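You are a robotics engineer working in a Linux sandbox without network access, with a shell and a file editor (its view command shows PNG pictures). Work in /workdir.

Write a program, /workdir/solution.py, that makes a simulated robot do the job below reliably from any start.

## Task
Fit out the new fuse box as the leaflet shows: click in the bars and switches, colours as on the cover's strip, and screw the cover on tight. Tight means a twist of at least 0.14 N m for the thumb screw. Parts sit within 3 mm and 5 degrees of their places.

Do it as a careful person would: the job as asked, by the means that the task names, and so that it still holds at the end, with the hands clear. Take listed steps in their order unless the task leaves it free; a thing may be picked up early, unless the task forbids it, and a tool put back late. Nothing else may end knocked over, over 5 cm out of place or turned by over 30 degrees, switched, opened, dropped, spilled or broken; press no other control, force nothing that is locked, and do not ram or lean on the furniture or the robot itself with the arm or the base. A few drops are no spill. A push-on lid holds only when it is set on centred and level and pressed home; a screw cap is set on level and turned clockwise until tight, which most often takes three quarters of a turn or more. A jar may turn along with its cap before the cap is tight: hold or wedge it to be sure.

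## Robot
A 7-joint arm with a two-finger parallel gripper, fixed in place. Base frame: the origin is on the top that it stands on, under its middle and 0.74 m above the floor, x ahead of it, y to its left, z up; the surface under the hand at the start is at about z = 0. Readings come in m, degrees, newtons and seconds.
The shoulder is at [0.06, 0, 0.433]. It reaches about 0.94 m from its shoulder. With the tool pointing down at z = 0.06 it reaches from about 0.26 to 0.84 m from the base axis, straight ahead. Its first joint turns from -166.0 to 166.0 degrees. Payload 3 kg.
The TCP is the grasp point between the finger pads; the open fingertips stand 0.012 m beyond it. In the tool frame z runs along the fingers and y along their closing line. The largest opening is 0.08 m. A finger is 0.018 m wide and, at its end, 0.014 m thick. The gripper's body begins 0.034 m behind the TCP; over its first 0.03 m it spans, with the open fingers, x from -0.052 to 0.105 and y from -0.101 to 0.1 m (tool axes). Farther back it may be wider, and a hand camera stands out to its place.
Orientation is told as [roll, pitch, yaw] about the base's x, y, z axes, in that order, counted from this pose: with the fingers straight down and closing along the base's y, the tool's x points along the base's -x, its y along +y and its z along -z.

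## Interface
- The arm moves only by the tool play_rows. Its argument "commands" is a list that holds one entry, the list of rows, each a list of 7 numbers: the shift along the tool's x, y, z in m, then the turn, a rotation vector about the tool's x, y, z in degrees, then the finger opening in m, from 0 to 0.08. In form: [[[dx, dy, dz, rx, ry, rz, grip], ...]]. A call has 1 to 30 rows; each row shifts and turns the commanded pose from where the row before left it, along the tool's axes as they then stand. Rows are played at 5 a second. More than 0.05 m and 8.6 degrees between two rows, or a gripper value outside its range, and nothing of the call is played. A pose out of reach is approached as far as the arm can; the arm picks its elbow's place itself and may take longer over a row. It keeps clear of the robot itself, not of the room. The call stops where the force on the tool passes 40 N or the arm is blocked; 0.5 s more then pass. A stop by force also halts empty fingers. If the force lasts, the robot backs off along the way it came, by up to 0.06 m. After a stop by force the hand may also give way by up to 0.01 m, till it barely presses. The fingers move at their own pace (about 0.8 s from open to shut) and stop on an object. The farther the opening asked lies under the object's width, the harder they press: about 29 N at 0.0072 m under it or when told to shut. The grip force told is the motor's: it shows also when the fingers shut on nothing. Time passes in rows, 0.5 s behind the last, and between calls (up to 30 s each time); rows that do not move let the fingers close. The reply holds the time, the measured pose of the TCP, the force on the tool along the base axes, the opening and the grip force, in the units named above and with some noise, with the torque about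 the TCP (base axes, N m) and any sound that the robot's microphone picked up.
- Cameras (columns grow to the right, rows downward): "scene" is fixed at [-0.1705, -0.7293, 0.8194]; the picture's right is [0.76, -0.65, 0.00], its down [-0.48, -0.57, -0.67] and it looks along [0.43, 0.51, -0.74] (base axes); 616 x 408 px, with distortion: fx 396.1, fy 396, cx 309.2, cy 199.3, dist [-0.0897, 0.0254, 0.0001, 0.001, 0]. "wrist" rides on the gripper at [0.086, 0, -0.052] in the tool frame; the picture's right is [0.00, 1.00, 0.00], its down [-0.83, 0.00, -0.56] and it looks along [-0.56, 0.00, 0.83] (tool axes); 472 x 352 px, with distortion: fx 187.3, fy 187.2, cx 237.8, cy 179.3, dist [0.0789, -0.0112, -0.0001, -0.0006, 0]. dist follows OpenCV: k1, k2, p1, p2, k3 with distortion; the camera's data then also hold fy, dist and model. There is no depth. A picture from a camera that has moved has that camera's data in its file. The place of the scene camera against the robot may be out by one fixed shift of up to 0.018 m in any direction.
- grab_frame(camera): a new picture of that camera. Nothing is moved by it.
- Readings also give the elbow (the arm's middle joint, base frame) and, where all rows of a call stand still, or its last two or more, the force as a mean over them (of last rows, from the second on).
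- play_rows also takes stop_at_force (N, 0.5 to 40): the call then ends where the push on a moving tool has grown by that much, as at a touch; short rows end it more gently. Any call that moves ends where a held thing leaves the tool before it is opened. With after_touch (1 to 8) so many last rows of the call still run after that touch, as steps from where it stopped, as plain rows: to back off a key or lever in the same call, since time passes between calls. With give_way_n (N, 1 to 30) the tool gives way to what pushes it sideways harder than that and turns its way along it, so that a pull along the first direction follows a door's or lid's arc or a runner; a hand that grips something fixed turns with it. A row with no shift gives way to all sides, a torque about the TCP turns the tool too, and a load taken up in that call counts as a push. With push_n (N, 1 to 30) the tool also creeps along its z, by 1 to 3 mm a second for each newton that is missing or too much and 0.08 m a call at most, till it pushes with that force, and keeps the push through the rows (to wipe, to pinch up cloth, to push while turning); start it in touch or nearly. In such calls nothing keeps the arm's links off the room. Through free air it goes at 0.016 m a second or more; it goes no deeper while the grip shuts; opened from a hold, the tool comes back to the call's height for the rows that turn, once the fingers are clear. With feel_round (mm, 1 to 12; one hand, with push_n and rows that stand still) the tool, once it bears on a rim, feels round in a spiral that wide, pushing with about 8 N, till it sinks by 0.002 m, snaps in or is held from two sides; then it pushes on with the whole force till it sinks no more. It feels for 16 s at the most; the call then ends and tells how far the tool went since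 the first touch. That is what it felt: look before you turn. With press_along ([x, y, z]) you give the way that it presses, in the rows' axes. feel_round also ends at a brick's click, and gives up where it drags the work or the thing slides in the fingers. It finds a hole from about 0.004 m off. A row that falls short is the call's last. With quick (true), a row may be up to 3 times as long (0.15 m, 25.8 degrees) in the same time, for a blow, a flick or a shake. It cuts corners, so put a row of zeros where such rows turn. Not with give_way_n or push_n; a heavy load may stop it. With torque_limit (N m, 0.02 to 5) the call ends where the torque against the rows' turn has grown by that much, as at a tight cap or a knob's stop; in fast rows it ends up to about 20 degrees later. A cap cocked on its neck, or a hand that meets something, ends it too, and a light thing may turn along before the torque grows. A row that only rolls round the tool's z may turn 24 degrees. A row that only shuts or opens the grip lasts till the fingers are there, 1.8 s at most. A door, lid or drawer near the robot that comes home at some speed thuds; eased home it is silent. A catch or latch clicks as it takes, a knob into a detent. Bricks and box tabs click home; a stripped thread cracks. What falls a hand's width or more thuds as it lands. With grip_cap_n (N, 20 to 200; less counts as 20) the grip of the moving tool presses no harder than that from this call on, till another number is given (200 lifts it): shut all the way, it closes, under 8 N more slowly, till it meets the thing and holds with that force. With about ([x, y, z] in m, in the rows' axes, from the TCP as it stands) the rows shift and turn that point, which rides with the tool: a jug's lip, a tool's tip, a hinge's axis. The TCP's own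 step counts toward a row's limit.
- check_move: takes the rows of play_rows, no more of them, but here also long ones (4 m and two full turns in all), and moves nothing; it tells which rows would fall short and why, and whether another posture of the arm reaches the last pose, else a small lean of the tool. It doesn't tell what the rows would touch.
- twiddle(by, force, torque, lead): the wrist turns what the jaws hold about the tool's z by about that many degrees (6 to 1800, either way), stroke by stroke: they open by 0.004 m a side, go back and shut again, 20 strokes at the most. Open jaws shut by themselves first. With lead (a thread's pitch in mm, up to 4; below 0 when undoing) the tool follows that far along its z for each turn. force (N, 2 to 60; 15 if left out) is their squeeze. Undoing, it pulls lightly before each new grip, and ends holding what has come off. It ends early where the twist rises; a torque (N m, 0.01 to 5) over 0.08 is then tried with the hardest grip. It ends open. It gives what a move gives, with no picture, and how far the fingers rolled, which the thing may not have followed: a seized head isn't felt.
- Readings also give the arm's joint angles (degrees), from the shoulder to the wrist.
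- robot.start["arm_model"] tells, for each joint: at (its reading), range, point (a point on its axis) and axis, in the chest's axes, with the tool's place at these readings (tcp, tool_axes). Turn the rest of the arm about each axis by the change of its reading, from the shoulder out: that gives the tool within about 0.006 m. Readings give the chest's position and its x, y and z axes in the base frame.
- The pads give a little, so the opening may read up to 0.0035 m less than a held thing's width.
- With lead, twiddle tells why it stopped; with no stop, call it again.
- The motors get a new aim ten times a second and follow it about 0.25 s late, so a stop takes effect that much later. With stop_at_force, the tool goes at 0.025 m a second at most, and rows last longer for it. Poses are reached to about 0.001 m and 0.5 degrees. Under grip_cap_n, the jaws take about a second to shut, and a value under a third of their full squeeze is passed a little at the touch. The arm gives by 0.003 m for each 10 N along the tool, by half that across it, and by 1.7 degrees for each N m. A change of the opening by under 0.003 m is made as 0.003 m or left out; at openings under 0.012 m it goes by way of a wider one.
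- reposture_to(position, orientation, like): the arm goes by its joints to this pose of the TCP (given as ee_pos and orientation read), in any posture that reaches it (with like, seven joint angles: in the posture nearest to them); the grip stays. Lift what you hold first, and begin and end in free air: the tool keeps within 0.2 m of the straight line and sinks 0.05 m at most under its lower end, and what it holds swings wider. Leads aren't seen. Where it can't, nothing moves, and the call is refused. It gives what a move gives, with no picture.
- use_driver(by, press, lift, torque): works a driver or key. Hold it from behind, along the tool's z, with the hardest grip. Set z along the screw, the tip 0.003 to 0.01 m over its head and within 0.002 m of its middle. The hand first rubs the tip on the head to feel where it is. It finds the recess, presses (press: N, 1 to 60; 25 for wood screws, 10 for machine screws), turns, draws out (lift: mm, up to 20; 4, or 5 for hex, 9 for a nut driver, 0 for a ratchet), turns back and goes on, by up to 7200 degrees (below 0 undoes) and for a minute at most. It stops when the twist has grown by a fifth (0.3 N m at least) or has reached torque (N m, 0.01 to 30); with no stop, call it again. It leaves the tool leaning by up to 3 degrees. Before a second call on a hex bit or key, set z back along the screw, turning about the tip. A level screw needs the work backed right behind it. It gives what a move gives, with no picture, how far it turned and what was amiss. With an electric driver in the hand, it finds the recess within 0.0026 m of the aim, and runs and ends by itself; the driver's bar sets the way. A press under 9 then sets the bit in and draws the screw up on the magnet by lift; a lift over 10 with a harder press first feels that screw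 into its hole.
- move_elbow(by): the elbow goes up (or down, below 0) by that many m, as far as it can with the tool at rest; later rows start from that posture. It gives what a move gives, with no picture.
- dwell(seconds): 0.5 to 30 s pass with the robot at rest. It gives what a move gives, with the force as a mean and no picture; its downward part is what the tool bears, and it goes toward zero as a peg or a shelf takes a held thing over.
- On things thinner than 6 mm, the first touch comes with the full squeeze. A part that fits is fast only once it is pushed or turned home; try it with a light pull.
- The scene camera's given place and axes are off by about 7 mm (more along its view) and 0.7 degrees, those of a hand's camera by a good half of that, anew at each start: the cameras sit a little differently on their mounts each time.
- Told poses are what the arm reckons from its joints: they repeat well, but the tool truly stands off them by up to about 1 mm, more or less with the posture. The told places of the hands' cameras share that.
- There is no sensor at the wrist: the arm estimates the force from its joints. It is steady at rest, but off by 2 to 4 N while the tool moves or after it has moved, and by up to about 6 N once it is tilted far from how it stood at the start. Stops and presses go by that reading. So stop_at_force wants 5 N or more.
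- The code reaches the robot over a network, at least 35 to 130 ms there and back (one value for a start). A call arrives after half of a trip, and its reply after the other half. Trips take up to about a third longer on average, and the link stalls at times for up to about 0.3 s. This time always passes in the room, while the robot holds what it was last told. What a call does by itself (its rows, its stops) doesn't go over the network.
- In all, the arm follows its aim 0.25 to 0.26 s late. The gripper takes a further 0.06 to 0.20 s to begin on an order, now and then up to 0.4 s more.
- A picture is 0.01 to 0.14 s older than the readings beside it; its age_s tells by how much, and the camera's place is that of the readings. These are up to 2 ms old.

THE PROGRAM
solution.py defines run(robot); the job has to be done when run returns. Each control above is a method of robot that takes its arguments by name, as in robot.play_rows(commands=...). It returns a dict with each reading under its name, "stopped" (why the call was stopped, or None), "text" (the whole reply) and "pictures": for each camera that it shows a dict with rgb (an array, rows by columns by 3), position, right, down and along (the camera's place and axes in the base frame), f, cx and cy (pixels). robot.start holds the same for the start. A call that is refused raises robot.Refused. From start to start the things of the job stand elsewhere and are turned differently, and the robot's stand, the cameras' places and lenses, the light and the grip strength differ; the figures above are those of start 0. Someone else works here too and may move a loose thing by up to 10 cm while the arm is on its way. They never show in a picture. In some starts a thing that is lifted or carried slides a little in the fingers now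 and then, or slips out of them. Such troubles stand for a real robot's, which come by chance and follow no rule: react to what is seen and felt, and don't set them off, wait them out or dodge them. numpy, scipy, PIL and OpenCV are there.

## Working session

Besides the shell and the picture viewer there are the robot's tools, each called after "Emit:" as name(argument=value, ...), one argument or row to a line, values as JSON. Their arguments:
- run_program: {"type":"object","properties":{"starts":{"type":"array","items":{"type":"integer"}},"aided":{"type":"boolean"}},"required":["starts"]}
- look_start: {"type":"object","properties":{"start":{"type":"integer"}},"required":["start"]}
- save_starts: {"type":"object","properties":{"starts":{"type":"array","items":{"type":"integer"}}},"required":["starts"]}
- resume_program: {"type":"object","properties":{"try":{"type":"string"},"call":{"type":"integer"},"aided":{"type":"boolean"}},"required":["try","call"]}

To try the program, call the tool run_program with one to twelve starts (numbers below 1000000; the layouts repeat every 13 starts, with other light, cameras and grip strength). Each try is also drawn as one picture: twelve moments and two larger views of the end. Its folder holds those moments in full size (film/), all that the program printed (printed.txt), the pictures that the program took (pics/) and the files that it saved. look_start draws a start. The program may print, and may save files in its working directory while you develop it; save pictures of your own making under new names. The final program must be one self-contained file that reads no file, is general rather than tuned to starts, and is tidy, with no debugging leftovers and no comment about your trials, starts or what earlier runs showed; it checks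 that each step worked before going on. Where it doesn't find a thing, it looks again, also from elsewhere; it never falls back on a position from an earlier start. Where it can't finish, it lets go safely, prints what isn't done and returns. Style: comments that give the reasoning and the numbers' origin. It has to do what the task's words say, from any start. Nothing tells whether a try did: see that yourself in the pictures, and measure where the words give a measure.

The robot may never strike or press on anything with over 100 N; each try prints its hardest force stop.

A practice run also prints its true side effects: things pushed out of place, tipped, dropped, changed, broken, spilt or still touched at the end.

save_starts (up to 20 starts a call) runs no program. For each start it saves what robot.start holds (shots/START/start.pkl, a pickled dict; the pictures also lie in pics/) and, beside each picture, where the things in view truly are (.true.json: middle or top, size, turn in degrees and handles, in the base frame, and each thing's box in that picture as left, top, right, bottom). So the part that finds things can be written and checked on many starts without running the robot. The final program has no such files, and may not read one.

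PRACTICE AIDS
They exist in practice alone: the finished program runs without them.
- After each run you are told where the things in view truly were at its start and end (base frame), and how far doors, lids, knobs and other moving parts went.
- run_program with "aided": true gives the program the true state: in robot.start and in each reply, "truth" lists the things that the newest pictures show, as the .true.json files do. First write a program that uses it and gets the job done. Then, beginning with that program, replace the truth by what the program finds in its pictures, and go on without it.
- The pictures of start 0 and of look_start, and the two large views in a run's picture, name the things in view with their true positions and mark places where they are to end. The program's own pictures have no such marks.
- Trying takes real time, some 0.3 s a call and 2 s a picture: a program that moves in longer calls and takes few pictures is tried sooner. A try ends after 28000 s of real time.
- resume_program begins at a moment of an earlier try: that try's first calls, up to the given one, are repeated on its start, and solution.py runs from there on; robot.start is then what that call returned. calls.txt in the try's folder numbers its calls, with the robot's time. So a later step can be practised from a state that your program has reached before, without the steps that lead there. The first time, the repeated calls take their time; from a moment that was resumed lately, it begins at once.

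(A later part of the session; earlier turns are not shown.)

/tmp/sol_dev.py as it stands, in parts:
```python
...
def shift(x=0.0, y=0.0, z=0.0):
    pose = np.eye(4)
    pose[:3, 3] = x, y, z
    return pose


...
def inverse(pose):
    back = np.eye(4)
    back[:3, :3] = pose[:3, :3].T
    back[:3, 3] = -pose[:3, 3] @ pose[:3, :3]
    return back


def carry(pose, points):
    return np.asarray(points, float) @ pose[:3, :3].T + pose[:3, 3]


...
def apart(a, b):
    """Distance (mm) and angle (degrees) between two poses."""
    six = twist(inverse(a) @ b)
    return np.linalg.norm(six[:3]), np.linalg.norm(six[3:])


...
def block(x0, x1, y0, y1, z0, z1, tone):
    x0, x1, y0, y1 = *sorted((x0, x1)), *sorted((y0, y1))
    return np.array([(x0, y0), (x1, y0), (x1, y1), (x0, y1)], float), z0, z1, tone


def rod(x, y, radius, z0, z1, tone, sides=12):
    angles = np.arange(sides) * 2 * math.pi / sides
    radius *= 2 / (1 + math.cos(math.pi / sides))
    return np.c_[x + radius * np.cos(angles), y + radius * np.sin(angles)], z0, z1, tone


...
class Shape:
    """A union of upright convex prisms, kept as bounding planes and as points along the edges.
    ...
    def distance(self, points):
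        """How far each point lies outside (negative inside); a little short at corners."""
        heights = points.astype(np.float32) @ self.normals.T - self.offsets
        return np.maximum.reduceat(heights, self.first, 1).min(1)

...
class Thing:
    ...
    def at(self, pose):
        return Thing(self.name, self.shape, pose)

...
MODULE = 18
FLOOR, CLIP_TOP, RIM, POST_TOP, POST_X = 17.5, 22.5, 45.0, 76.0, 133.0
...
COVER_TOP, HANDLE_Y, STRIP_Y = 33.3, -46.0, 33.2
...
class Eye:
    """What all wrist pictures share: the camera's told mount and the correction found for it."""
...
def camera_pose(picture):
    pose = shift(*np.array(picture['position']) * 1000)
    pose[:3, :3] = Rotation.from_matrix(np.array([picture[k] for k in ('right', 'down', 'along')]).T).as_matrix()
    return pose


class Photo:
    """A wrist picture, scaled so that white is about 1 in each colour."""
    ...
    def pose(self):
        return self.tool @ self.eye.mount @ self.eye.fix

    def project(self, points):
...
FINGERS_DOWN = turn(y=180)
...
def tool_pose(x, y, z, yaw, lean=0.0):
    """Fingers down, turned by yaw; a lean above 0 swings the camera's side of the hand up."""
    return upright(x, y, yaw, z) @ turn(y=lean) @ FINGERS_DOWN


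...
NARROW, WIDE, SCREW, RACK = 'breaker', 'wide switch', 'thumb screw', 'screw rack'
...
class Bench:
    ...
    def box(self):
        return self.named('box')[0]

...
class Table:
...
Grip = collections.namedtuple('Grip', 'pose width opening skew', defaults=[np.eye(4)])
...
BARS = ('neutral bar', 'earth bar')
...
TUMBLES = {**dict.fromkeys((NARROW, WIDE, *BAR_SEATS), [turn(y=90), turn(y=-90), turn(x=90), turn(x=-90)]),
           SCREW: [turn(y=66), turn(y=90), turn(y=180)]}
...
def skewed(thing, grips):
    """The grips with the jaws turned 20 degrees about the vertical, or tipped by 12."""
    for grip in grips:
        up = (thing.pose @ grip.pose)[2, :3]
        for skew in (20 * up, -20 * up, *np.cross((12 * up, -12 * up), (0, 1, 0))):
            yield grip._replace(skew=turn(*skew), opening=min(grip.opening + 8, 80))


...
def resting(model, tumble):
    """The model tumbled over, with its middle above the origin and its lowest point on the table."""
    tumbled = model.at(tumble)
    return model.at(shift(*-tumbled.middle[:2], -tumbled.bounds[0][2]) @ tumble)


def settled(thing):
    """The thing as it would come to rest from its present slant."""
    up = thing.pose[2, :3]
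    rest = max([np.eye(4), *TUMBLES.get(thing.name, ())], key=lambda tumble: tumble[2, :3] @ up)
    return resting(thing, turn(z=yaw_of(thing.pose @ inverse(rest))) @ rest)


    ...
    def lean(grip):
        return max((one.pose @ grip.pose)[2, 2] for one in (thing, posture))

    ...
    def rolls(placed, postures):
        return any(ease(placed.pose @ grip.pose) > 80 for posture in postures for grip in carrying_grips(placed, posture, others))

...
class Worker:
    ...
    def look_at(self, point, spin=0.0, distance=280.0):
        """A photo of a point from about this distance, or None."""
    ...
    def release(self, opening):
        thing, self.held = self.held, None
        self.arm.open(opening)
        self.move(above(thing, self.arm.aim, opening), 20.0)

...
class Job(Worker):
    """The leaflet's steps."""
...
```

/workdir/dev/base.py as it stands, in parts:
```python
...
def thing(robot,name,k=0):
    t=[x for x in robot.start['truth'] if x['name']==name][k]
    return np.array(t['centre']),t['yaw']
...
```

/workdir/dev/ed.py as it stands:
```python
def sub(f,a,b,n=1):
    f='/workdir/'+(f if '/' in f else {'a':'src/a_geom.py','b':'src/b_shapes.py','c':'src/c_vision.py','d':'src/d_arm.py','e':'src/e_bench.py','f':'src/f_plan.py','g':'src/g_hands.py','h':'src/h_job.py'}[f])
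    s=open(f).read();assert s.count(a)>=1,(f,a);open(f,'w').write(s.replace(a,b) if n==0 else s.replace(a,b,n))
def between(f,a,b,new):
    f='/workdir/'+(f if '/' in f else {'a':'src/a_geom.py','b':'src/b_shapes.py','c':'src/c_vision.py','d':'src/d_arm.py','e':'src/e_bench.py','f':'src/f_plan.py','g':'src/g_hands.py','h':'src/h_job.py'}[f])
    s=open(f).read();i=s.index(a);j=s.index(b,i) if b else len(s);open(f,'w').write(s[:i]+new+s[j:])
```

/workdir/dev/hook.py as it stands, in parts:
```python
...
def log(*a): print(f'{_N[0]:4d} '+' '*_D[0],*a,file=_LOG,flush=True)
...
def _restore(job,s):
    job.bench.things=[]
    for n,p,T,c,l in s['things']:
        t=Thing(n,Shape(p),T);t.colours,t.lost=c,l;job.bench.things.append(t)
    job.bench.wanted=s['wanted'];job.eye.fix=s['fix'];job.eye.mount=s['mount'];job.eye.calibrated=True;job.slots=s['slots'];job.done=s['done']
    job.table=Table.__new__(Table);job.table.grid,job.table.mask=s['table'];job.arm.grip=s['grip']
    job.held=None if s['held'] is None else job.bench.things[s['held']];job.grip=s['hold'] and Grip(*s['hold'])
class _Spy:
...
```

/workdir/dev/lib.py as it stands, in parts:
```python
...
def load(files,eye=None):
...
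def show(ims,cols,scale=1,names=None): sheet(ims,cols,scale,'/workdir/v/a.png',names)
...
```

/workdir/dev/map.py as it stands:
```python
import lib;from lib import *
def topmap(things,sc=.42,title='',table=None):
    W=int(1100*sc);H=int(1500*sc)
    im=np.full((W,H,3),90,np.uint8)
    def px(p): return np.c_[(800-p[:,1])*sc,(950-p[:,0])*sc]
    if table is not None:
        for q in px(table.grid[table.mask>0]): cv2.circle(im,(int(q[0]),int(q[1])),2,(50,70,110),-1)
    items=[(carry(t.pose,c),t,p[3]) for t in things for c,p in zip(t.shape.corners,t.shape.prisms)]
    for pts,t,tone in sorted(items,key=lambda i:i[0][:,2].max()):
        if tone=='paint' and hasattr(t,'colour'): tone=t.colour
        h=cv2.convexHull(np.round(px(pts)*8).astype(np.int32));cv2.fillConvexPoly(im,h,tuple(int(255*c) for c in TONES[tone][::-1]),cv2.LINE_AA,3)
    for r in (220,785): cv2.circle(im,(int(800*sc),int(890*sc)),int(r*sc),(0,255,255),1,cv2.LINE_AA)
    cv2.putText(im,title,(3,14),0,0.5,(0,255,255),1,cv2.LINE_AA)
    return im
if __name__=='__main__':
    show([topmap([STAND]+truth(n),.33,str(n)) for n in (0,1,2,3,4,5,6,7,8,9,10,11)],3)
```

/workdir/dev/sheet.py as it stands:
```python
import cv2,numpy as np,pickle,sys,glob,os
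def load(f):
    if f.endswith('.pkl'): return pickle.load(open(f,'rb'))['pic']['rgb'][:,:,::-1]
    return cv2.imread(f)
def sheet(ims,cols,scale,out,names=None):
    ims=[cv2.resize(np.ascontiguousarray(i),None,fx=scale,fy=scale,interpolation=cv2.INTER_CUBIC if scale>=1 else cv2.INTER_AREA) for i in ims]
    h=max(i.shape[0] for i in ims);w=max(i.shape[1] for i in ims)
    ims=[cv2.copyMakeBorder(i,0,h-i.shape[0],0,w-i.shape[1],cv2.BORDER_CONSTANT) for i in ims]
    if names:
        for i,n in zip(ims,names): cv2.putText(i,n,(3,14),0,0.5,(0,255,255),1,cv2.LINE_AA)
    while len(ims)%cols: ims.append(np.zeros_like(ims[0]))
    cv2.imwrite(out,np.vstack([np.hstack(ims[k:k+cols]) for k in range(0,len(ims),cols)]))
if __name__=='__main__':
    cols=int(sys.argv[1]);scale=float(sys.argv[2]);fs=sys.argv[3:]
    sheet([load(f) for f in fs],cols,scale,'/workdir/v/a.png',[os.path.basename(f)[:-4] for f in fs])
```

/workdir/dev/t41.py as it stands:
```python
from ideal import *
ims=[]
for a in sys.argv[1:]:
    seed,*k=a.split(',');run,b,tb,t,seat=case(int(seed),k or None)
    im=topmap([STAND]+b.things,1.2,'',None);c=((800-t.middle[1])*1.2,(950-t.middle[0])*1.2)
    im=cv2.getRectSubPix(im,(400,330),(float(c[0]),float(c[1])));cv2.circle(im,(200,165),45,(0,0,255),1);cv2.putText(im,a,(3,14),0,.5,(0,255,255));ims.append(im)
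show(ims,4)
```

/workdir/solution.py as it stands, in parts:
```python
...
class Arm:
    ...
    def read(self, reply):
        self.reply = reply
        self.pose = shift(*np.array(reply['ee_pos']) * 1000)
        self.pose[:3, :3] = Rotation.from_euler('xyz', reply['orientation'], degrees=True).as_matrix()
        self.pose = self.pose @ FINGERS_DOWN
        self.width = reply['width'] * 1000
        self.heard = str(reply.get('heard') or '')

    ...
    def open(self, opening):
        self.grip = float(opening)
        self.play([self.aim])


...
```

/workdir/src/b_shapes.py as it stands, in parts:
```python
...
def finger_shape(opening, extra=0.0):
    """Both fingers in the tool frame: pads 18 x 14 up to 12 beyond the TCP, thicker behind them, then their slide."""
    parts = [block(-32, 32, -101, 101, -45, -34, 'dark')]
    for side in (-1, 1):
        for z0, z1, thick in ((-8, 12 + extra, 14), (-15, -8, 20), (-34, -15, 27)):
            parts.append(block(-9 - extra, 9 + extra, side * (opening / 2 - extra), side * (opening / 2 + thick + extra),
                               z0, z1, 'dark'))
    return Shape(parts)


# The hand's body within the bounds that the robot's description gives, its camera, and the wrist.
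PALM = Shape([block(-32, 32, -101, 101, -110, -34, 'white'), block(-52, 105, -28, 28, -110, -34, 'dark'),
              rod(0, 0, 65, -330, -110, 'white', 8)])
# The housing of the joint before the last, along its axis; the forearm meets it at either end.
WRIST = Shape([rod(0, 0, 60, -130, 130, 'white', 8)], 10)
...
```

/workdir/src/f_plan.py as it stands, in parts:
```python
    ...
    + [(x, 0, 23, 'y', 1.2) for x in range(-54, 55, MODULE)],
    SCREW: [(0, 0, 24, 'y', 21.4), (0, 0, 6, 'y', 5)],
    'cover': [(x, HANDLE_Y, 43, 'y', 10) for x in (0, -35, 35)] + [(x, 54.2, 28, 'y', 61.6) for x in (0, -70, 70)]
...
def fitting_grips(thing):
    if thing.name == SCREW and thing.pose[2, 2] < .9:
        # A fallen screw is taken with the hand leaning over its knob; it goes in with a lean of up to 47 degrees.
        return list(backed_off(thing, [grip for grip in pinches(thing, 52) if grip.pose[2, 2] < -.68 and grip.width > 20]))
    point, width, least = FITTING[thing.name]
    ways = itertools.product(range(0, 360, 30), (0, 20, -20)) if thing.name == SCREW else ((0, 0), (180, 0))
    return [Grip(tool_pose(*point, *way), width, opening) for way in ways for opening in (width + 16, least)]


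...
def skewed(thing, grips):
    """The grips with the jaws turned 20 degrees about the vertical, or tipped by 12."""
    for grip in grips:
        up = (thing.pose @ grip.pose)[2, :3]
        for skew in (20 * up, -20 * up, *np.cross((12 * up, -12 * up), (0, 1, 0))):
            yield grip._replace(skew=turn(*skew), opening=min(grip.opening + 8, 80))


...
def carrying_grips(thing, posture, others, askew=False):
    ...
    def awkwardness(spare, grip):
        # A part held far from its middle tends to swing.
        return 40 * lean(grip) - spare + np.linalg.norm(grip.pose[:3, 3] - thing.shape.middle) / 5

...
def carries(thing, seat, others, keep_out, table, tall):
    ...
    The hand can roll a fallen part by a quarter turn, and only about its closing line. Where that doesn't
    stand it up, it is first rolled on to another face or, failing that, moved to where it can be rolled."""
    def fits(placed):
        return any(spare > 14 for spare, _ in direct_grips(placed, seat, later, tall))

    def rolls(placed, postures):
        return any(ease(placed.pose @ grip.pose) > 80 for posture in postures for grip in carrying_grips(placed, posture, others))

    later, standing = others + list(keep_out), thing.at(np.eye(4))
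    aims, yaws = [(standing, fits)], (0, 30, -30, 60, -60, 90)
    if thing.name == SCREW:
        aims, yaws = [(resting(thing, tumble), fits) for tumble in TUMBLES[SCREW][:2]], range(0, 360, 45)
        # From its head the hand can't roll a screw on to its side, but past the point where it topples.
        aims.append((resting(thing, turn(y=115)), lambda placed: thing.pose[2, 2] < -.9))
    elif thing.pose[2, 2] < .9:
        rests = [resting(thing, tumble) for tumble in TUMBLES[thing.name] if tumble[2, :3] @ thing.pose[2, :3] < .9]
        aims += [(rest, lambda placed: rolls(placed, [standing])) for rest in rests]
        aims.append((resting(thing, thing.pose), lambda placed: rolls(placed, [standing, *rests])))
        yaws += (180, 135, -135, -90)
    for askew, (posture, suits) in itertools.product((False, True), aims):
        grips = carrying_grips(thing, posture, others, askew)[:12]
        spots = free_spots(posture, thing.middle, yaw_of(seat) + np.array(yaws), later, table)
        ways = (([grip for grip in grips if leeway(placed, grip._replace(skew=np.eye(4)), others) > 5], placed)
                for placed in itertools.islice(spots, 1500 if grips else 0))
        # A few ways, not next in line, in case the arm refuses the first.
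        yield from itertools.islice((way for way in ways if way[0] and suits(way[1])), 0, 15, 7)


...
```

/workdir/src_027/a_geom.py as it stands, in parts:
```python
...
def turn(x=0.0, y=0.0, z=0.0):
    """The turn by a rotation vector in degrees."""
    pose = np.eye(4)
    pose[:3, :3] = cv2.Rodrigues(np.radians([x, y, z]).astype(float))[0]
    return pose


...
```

```bash
cd /workdir; cat src/a_geom.py > solution.py; cat >> solution.py <<'E'
import pickle
def run(robot):
    sc=robot.start['pictures']['scene'];C=np.array(sc['position'])*1000;r,d,a=(np.array(sc[k]) for k in('right','down','along'))
    for k,ang in enumerate((0,90,180,270)):
        T=np.eye(4);T[:3,:3]=Rotation.from_matrix(np.array([np.cross(a,d),a,d]).T).as_matrix();T[:3,3]=C+340*a+50*d;T=T@turn(z=ang)
        o=Rotation.from_matrix((T@turn(y=180))[:3,:3]).as_euler('xyz',degrees=True)
        try: rep=robot.reposture_to(position=(T[:3,3]/1000).tolist(),orientation=o.tolist())
        except robot.Refused as e: print(e);continue
        rep=robot.play_rows(commands=[[[0,0,0,0,0,0,.03]]*3])
        p=robot.grab_frame(camera='scene')['pictures']['scene']
        pickle.dump(dict(pic=dict(p),ee=rep['ee_pos'],ori=rep['orientation']),open(f'h{k}.pkl','wb'));print(k,rep['ee_pos'],rep['stopped'])
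E
```

```text
(no output)
```

Emit:
run_program(
  starts=[0],
)

```text
start 0: the program ran to its end; ended at 20 s after 12 calls; force stops 0; side effects: none; picture: runs/028_start0/film.png
truly, at the start (base frame, m): back box middle [0.283, -0.075, 0.038], turned -92.0 degrees; front cover middle [0.204, 0.331, 0.025], turned -80.0 degrees; busbar middle [0.417, -0.097, 0.012], turned -86.0 degrees; earth bar middle [0.465, 0.087, 0.015], turned -67.0 degrees; neutral bar middle [0.354, 0.273, 0.015], turned -72.0 degrees; mains isolator middle [0.219, -0.296, 0.035], turned -86.0 degrees; trip unit middle [0.358, -0.303, 0.035], turned -90.0 degrees; black circuit breaker middle [0.359, -0.4, 0.035], turned -85.0 degrees; blue circuit breaker middle [0.103, -0.344, 0.035], turned -75.0 degrees; blue circuit breaker middle [0.289, -0.533, 0.035], turned -78.0 degrees; black circuit breaker middle [0.193, -0.444, 0.035], turned -85.0 degrees; yellow circuit breaker middle [0.355, -0.353, 0.035], turned -79.0 degrees; blue circuit breaker middle [0.168, -0.534, 0.035], turned -107.0 degrees; orange circuit breaker middle [0.438, -0.461, 0.035], turned -108.0 degrees; green circuit breaker middle [0.148, -0.394, 0.035], turned -93.0 degrees; thumb screw middle [0.442, -0.237, 0.023], turned -85.0 degrees
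truly, at the end (base frame, m): back box middle [0.283, -0.075, 0.038], turned -92.0 degrees; front cover middle [0.204, 0.331, 0.025], turned -80.0 degrees; mains isolator middle [0.219, -0.296, 0.035], turned -86.0 degrees; trip unit middle [0.358, -0.303, 0.035], turned -90.0 degrees; black circuit breaker middle [0.359, -0.4, 0.035], turned -85.0 degrees; blue circuit breaker middle [0.103, -0.344, 0.035], turned -75.0 degrees; blue circuit breaker middle [0.289, -0.533, 0.035], turned -78.0 degrees; black circuit breaker middle [0.193, -0.444, 0.035], turned -85.0 degrees; yellow circuit breaker middle [0.355, -0.353, 0.035], turned -79.0 degrees; blue circuit breaker middle [0.168, -0.534, 0.035], turned -107.0 degrees; orange circuit breaker middle [0.438, -0.461, 0.035], turned -108.0 degrees; green circuit breaker middle [0.148, -0.394, 0.035], turned -93.0 degrees
0 [-0.0483, -0.5845, 0.5328] None
1 [-0.0483, -0.5847, 0.5329] None
2 [-0.0481, -0.5844, 0.5328] None
3 [-0.0481, -0.584, 0.5327] None
```

```bash
cd /workdir/dev; cat > t43.py <<'E'
from lib import *
ims=[]
for k in range(4):
    d=pickle.load(open(f'/workdir/runs/028_start0/h{k}.pkl','rb'));p=d['pic']
    T=shift(*np.array(d['ee'])*1000);T[:3,:3]=Rotation.from_euler('xyz',d['ori'],degrees=True).as_matrix();T=T@FINGERS_DOWN
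    ph=Photo(p,Eye(np.eye(4)),camera_pose(p)[:3,3],30);sc=3
    im=cv2.resize(np.ascontiguousarray(np.asarray(p['rgb'])[:,:,::-1]),None,fx=sc,fy=sc,interpolation=cv2.INTER_CUBIC)
    # grid in the tool plane facing the camera
    ax=0 if k%2==0 else 1
    for u in range(-120,121,20):
        for z in range(-140,21,20):
            q=np.zeros(3);q[ax]=u;q[2]=z;uv=(ph.project(carry(T,q))+.5)*sc
            cv2.circle(im,(int(uv[0]),int(uv[1])),3 if u==0 or z==0 else 2,(0,0,255) if u==0 or z==0 else (0,200,255),-1)
    c=ph.project(carry(T,(0,0,-60)))*sc
    ims.append(cv2.getRectSubPix(im,(900,640),(float(c[0]),float(c[1]))))
show(ims,2)
E
python t43.py
```

```text
(no output)
```

View /workdir/v/a.png

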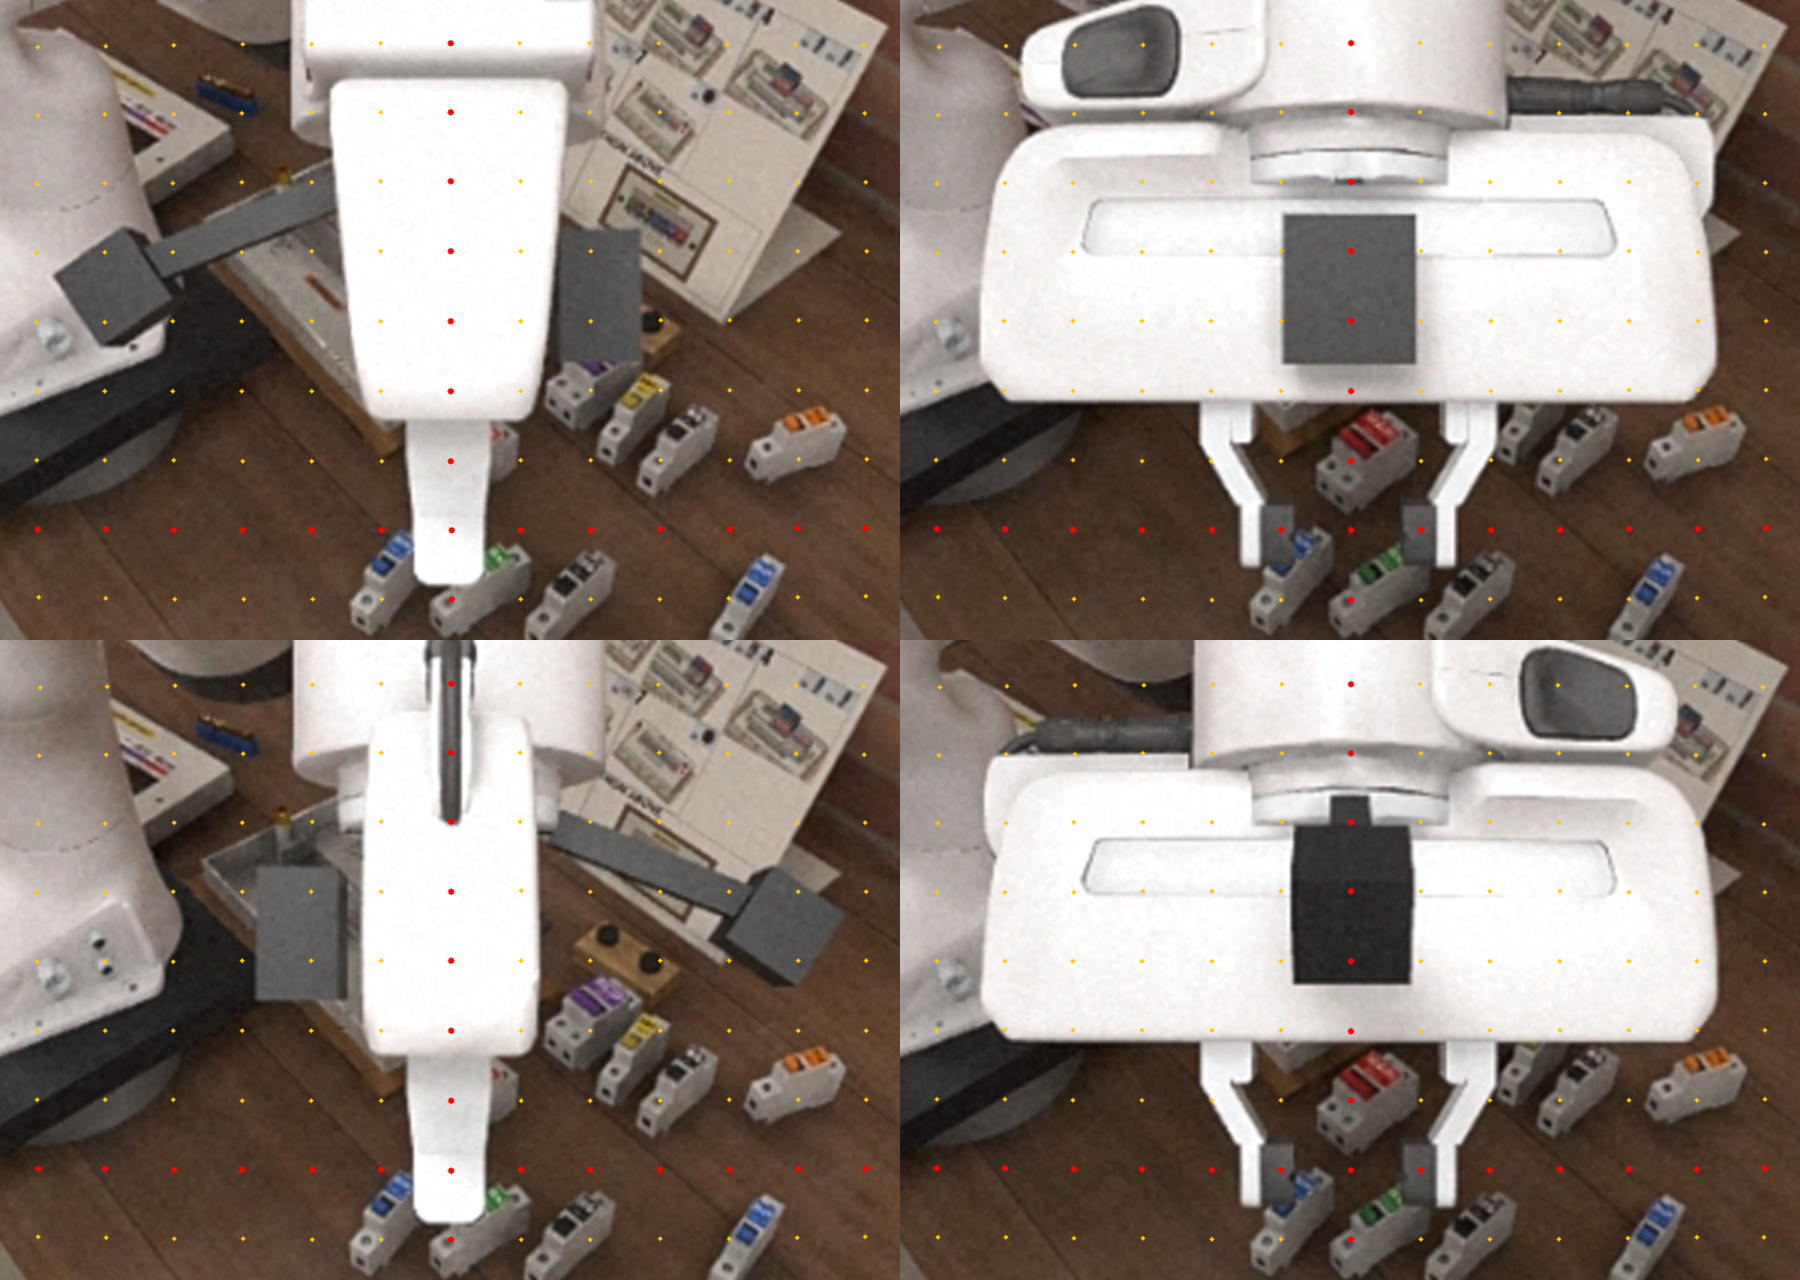

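```bash
cd /workdir/dev; cat > e_.py <<'E'
from ed import *
sub('b',"parts = [block(-32, 32, -101, 101, -45, -34, 'dark')]","parts = [block(-22, 22, -101, 101, -45, -34, 'dark')]")
between('b',"# The hand's body within","# The housing of",'''# The hand's body, the block on its back, its camera and its neck, as the scene camera shows them.
PALM = Shape([block(-22, 22, -101, 101, -60, -34, 'white'), block(-32, 32, -101, 101, -155, -60, 'white'),
              block(-53, 0, -17, 17, -86, -48, 'dark'), block(0, 114, -16, 16, -100, -51, 'dark'),
              rod(0, 0, 60, -330, -110, 'white', 8)], 4)
''')
sub('f',"SCREW: [(0, 0, 24, 'y', 21.4), (0, 0, 6, 'y', 5)],","SCREW: [(0, 0, 24, 'y', 21.4), (0, 0, 6, 'y', 5), (0, 0, 14.5, 'z', 29)],")
sub('f',"if grip.pose[2, 2] < -.68 and grip.width > 20]","if grip.pose[2, 2] < -.68 and grip.pose[2, 3] > 20]")
sub('f','''    """The grips with the jaws turned 20 degrees about the vertical, or tipped by 12."""''','''    """The grips with the jaws turned by up to 36 degrees about the vertical, or tipped by 12."""''')
sub('f',"for skew in (20 * up, -20 * up, *np.cross((12 * up, -12 * up), (0, 1, 0))):","for skew in (*np.outer((18, -18, 36, -36), up), *np.cross((12 * up, -12 * up), (0, 1, 0))):")
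sub('f',"        return 40 * lean(grip) - spare + np.linalg.norm(grip.pose[:3, 3] - thing.shape.middle) / 5","        return 40 * lean(grip) - spare + np.linalg.norm(grip.pose[:3, 3] - thing.shape.middle) / 5 + apart(grip.skew, np.eye(4))[1] / 3")
between('f',"    later, standing = others","    for askew, (posture, suits)",'''    later, goals, rests = others + list(keep_out), [thing.at(np.eye(4))], []
    yaws = (0, 30, -30, 60, -60, 90, *(180, 135, -135, -90) * bool(thing.pose[2, 2] < .9))
    if thing.name == SCREW:
        goals = [resting(thing, tumble) for tumble in TUMBLES[SCREW][:2]]
        # From its head the hand can't roll a screw on to its side, but past the point where it topples.
        rests = [resting(thing, turn(y=115))] * bool(thing.pose[2, 2] < -.9)
    elif thing.pose[2, 2] < .9:
        rests = [resting(thing, tumble) for tumble in TUMBLES[thing.name] if tumble[2, :3] @ thing.pose[2, :3] < .9]
    aims = [(goal, fits) for goal in goals] + [(rest, lambda placed: rolls(placed, goals)) for rest in rests]
    if rests:
        aims.append((settled(thing), lambda placed: rolls(placed, goals + rests)))
''')
E
python e_.py
export OMP_NUM_THREADS=1; (timeout 550 python ideal.py 0 40 screw > /tmp/i0.txt 2>&1 &  timeout 550 python ideal.py 40 40 screw > /tmp/i1.txt 2>&1; wait); cat /tmp/i0.txt /tmp/i1.txt
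```

```text
2 46 thumb screw [ 479.   12.   11.  103.   39. -103.] cpu 18 FAIL stuck lost lost
8 44 thumb screw [ 449. -353.   11.  105.   37. -105.] cpu 20 FAIL stuck lost lost
16 40 thumb screw [491.  18.   2.   9.  66. -14.] cpu 14 FAIL stuck lost lost
17 44 thumb screw [ 405. -356.    2.    2.   66.   -3.] cpu 12 FAIL stuck lost lost
20 47 thumb screw [484.  80.  29. -41. 175.   0.] cpu 13 FAIL stuck lost lost
23 26 thumb screw [ 406. -257.    2.   58.   47.  -89.] cpu 9 FAIL stuck lost lost
24 34 thumb screw [493. -17.  11.  71.  68. -71.] cpu 28 FAIL stuck lost lost
25 36 thumb screw [ 469. -137.   29.  112.  141.   -0.] cpu 10 FAIL stuck lost lost
31 40 thumb screw [509. -38.  29. -95. 153.   0.] cpu 15 FAIL stuck lost lost
32 47 thumb screw [484. 139.  11.  69.  69. -69.] cpu 26 FAIL stuck lost lost
33 47 thumb screw [ 476. -162.    2.  -70.   37.  107.] cpu 9 FAIL stuck lost lost
34 26 thumb screw [490.  41.  29. -96. 152.   0.] cpu 15 FAIL stuck lost lost
failed 12 of 40
44 43 thumb screw [493.  60.  11.  21.  88. -21.] cpu 21 FAIL stuck lost lost
45 48 thumb screw [ 468.  184.   11.  108.   33. -108.] cpu 26 FAIL stuck lost lost
46 36 thumb screw [ 465. -110.    2.  -52.   51.   80.] cpu 13 FAIL stuck lost lost
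52 48 thumb screw [472.  42.  29. 178.  25.  -0.] cpu 11 FAIL stuck lost lost
56 34 thumb screw [ 497.  116.    2.   85.   20. -131.] cpu 15 FAIL stuck lost lost
58 36 thumb screw [ 476.  -57.   29. -175.   44.    0.] cpu 12 FAIL stuck lost lost
60 30 thumb screw [506. -50.  11.  61.  74. -61.] cpu 19 FAIL stuck lost lost
76 40 thumb screw [519. -63.   2. -57.  48.  88.] cpu 16 FAIL stuck lost lost
failed 8 of 40
```

```bash
cd /workdir/dev; python t41.py $(for s in 2 8 16 17 20 23 24 25 31 32 33 34 44 45 46 52; do echo $s,screw; done)
```

```text
(no output)
```

View /workdir/v/a.png

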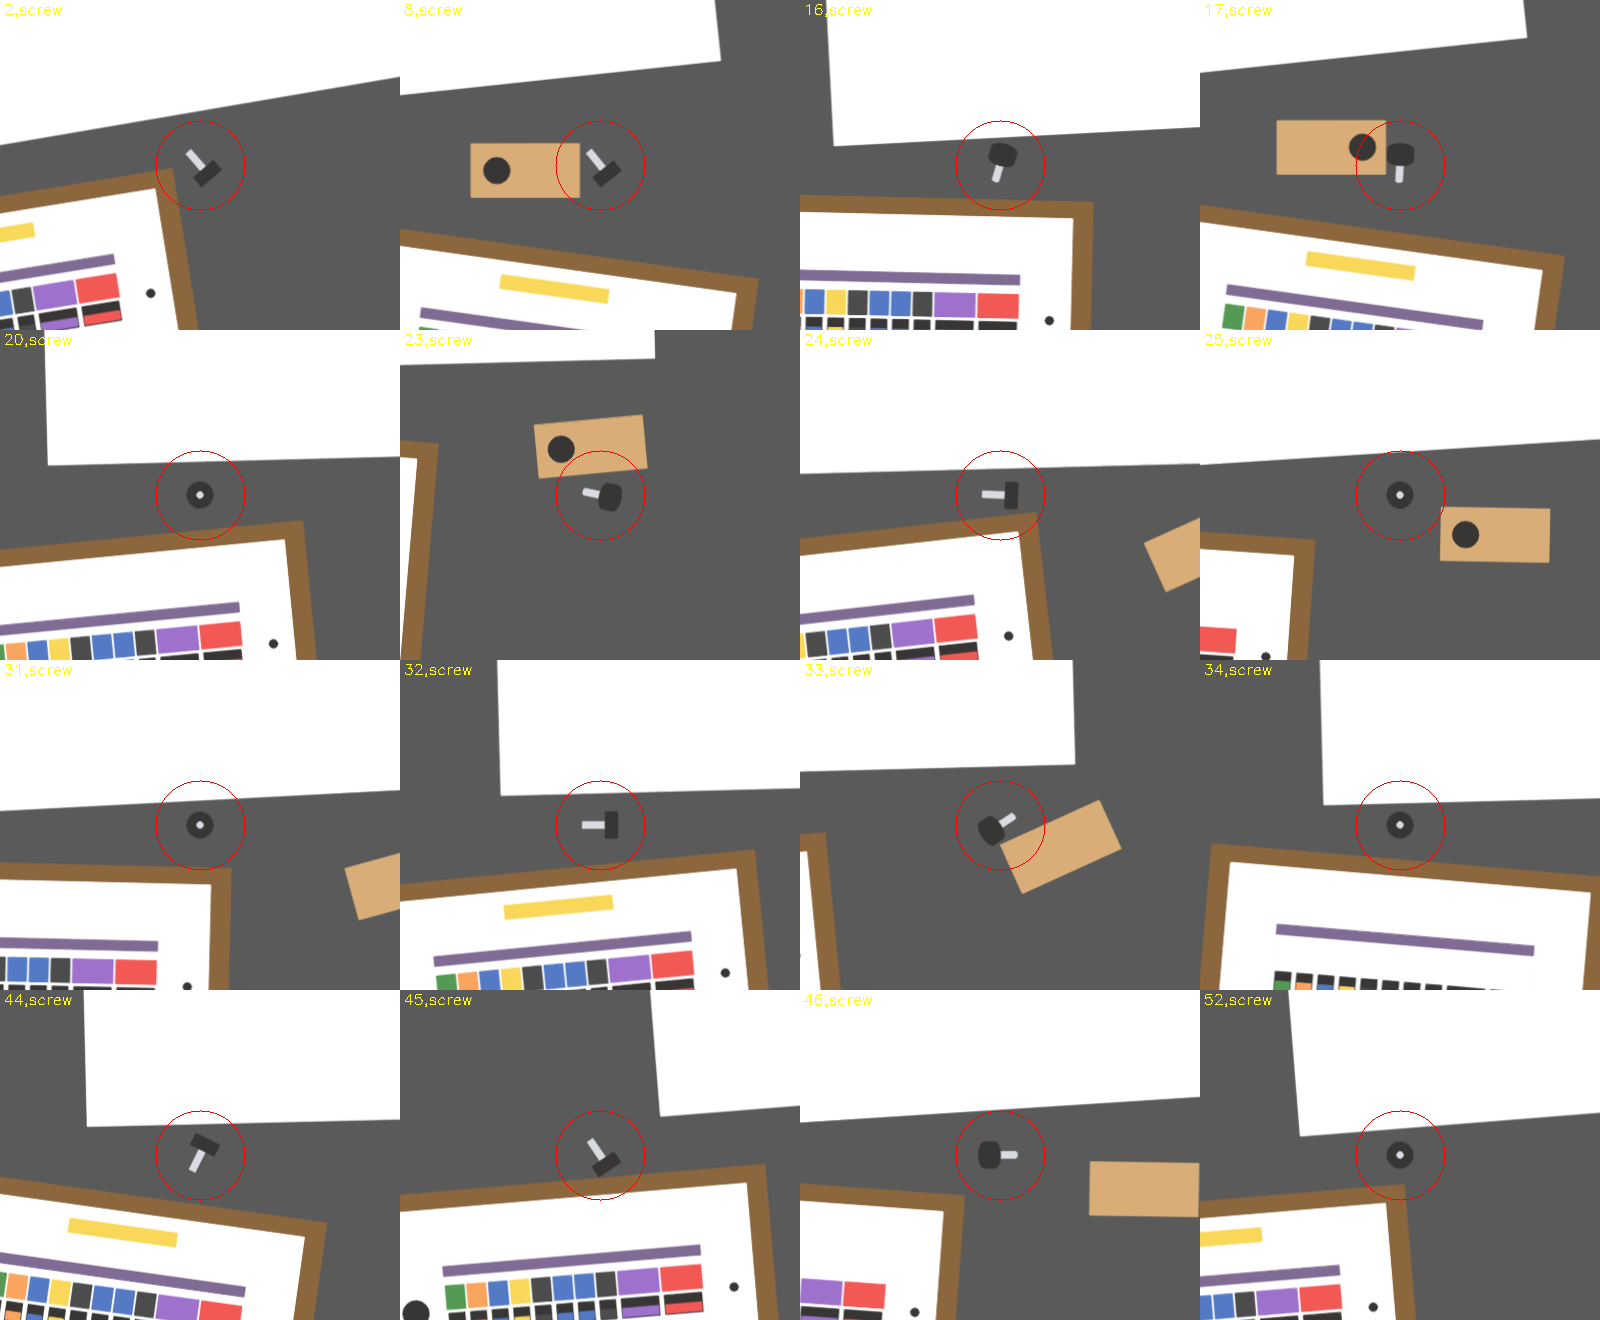

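```bash
cd /workdir/dev; cat mk.py; cat > e_.py <<'E'
from ed import *
between('f',"# All pairs of faces by which","# How a part can come to rest",'''# All pairs of faces by which a thing can be moved: their middle, the turn that takes y to their normal, their distance.
X, Y, Z = turn(z=90), np.eye(4), turn(x=90)
PINCHES = {
    **{name: [(0, 0, 56, Y, 45), (0, 33, 22, Z, 44)] + [(0, y, z, X, width) for y, z in ((0, 50), (0, 30), (-25, 28), (25, 28))]
       for name, width in ((NARROW, 17.7), (WIDE, 35.7))},
    **dict.fromkeys(BARS, [pinch for x in (0, -32, 32) for pinch in ((x, 0, 10, Y, 12), (x, 0, 14.5, Z, 29))] + [(0, 0, 33, X, 74)]),
    'busbar': [pinch for x in (0, -36, 36, -72, 72) for pinch in ((x, 0, 10, Y, 12), (x, 0, 11.5, Z, 23))]
    + [(x, 0, 23, Y, 1.2) for x in range(-54, 55, MODULE)],
    SCREW: [(0, 0, z, turn(z=yaw), width) for z, width in ((24, 21.4), (6, 5)) for yaw in range(0, 180, 30)] + [(0, 0, 14.5, Z, 29)],
    'cover': [(x, HANDLE_Y, 43, Y, 10) for x in (0, -35, 35)] + [(x, 54.2, 28, Y, 61.6) for x in (0, -70, 70)]
    + [(x, y, 28, X, 41) for x in (-129.5, 129.5) for y in (-11, 11)],
    'box': [(x, y, 38, Y, 3) for x in range(-120, 121, 30) for y in (-83.5, 83.5)]
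    + [(x, 0, 69, normal, 15.6) for x in (-POST_X, POST_X) for normal in (X, Y)]}
''')
between('f',"    closing = dict(x=turn","def skewed(",'''    grips = [Grip(shift(*point) @ normal @ tool_pose(0, 0, 0, 0, lean) @ turn(z=flip), width, min(width + 14, 80))
             for *point, normal, width in PINCHES[thing.name] if abs((thing.pose @ normal)[2, 1]) < .45
             for lean in range(-180, 180, 5) for flip in (0, 180)]
    return [grip for grip in grips if -(thing.pose @ grip.pose)[2, 2] > math.cos(math.radians(steepest))]


''')
E
python e_.py
cat > drops.py <<'E'

# ---- forced drops (dev) ----
import glob,random
_RNG=random.Random(DROP_SEED);_ARM=[None]
_g0=Job.grasp
def _g1(self,thing,*a,**k):
    _ARM[0]=None;r=_g0(self,thing,*a,**k)
    if r and thing.name not in('box','cover') and thing.name.split()[-1] in DROP_KINDS and _RNG.random()<(DROP_P if not getattr(thing,'dropped',0) else .1) and not self.bench.box.fresh is None:
        _ARM[0]=3 if _RNG.random()<DROP_EARLY else _RNG.randint(4,DROP_LATE)
    return r
Job.grasp=_g1
_ga=_Spy.__getattr__
def _gb(s,n):
    f=_ga(s,n);j=_J[0]
    if n!='play_rows' or not j or not j.held or _ARM[0] is None: return f
    def g(**k):
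        rows=k['commands'][0]
        if len(k)>1: _ARM[0]=None;return f(**k)
        if _ARM[0]>=len(rows) and j.arm.pose[2,3]<300 and not(len(rows)>2 and rows[-1][2]>.004): _ARM[0]-=len(rows);return f(**k)
        r=max(0,min(_ARM[0],len(rows)-3)-1);_ARM[0]=None;w=min(.08,j.arm.width/1000+.014);j.held.dropped=1
        rows=[x[:6]+[w if i>=r else x[6]] for i,x in enumerate(rows[:r+3])]+[[0]*6+[w]]*2+[[0]*7]*5
        rep=dict(f(commands=[rows[:30]]));rep['stopped']='dropped';log('DROP',j.held.name,np.array(rep['ee_pos'])*1000,'box frame',carry(inverse(j.bench.box.pose),np.array(rep['ee_pos'])*1000));_LAST[0]=(j.held,np.array(rep['ee_pos'])*1000);return rep
    return g
_Spy.__getattr__=_gb
_LAST=[None]
_pp=Job.persist
def _pq(self,action,*a):
    nm=getattr(getattr(action,'func',action),'__name__','')
    if nm in SKIP_STEPS: return
    try: _pp(self,action,*a)
    except Trouble as t:
        log('GAVE UP',t);print('gave up',_N[0],t);_ARM[0]=None
        if self.held: self.release(self.grip.opening)
        if _LAST[0]:
            th,at=_LAST[0];at=at*(1,1,0)+(0,0,30)
            for spin in (0,60,150):
                with contextlib.suppress(Trouble): self.look_at(at,spin,240)
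            log('TRUTH',[(x['name'],x.get('centre'),x.get('yaw'),x.get('size')) for x in _TRUTH[0] if x['name'].split()[-1][-4:]==th.name[-4:] or th.name==WIDE and x['name'] in('mains isolator','trip unit')])
            if th in self.bench.things: self.bench.things.remove(th);self.bench.wanted[th.name]-=1
            _LAST[0]=None
        if nm=='fit_switch': self.done.append(action.args[0])
        if nm=='fit_screw' or any(t.lost for t in self.bench.things): raise
Job.persist=_pq
_TRUTH=[[]]
_ph=Job.photo
def _ph2(self):
    r=self.arm.robot.grab_frame(camera='wrist');_TRUTH[0]=r.get('truth') or []
    if isinstance(_TRUTH[0],dict): _TRUTH[0]=_TRUTH[0].get('things') or _TRUTH[0].get('wrist') or []
    return Photo(r['pictures']['wrist'],self.eye,self.arm.pose[:3,3],self.arm.width)
Job.photo=_ph2
_sv=Job.survey
def _sv2(self):
    for f in sorted(glob.glob('/workdir/runs/0[2-9][0-9]_*/s00.pkl'))[::-1]:
        s0=pickle.load(open(f,'rb'))
        if np.abs(s0['mount']-self.eye.mount).max()<1e-6 and glob.glob(f[:-7]+'s02.pkl') and f[-20:]!='' and pickle.load(open(f[:-7]+'s01.pkl','rb'))['call']>20:
            s=pickle.load(open(f[:-7]+'s01.pkl','rb'));_restore(self,s);log('cached',f);_RNG.seed(f[-12:]+str(DROP_SEED));return True
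    return _sv(self)
Job.survey=_sv2
E
grep -n "job.bench.wanted=s" hook.py | cut -c1-80
sed -i "s/    job.bench.wanted=s\['wanted'\];/    back=next((l.pose for l in job.bench.named('leaflet')),job.bench.box.pose@shift(y=220));job.bench.fixtures=[STAND,Thing('wall',WALL,upright(*back[:2,3],yaw_of(back)))]\n    job.bench.wanted=s['wanted'];/" hook.py
python - <<'E'
import json;print(json.dumps(json.load(open('/workdir/shots/0/pics/000_scene.true.json')))[:700])
E
```

```text
"""mk.py [final] | [stop=N] [state=runs/X/sNN.pkl] [extra=file]"""
import sys,glob,pickle,os
os.chdir('/workdir')
o=dict(a.split('=') for a in sys.argv[1:] if '=' in a)
s=''.join(open(f).read() for f in sorted(glob.glob('src/[0a-z]_*.py')))
if 'final' not in sys.argv:
    if 'extra' in o: s+='\n'+open(o['extra']).read()
    st=None;k=0
    if 'state' in o:
        d=pickle.load(open(o['state'],'rb'))
        if 'pic' in d:
            d=d['state'];f=[f for f in sorted(glob.glob(os.path.dirname(o['state'])+'/s[0-9]*.pkl')) if pickle.load(open(f,'rb'))['call']<=d['call']][-1];e=pickle.load(open(f,'rb'));d['table']=e['table'];o['state']=f
            d['things']=[(*t[:3],min((u for u in e['things'] if u[0]==t[0]),key=lambda u:abs(u[2]-t[2]).sum())[3],t[4]) for t in d['things']]
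        st=pickle.dumps(d);k=int(o['state'][-6:-4]);print('resume at call',d['call'],'step',k)
    s+=f'\nSTOP_AFTER={o.get("stop",99)}\nSKIP_TO={k}\nSTATE={st!r}\n'+open('dev/hook.py').read()
open('solution.py','w').write(s);compile(s,'solution.py','exec')
34:    job.bench.wanted=s['wanted'];job.eye.fix=s['fix'];job.eye.mount=s['mount'
{"time_s": 0.0, "things": [{"name": "back box", "centre": [0.283, -0.075, 0.038], "size": [0.335, 0.2, 0.076], "yaw": -92.0, "tilt": 0, "foot_top_z": [0.0, 0.076], "box": [221, 132, 346, 235]}, {"name": "front cover", "centre": [0.204, 0.331, 0.025], "size": [0.3, 0.17, 0.05], "yaw": -80.0, "tilt": 0, "foot_top_z": [0.0, 0.05], "box": [138, 91, 237, 151]}, {"name": "busbar", "centre": [0.417, -0.097, 0.012], "size": [0.162, 0.012, 0.023], "yaw": -86.0, "tilt": 0, "foot_top_z": [0.0, 0.023], "box": [301, 148, 343, 180]}, {"name": "earth bar", "centre": [0.465, 0.087, 0.015], "size": [0.08, 0.012, 0.03], "yaw": -67.0, "tilt": 0, "foot_top_z": [0.0, 0.03], "box": [283, 118, 307, 134]}, {"name":
```

```bash
cd /workdir/dev; python - <<'E'
s=open('mk.py').read()
s=s.replace("open('solution.py','w')","""if 'drop' in o:
    s+=f"\\nDROP_P={o['drop']};DROP_SEED={o.get('seed',0)};DROP_EARLY={o.get('early',.45)};DROP_LATE={o.get('late',20)};DROP_KINDS={o.get('kinds','bar,busbar,switch,breaker,screw').split(',')};SKIP_STEPS={o.get('skip','tighten').split(',')}\\n"+open('dev/drops.py').read()
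open('solution.py','w')""")
open('mk.py','w').write(s)
s=open('drops.py').read().replace("x.get('yaw'),x.get('size'))","x.get('yaw'),x.get('tilt'),x.get('foot_top_z'))").replace(" and not self.bench.box.fresh is None","")
open('drops.py','w').write(s)
E
cd ..; python dev/mk.py drop=.45
```

```text
(no output)
```

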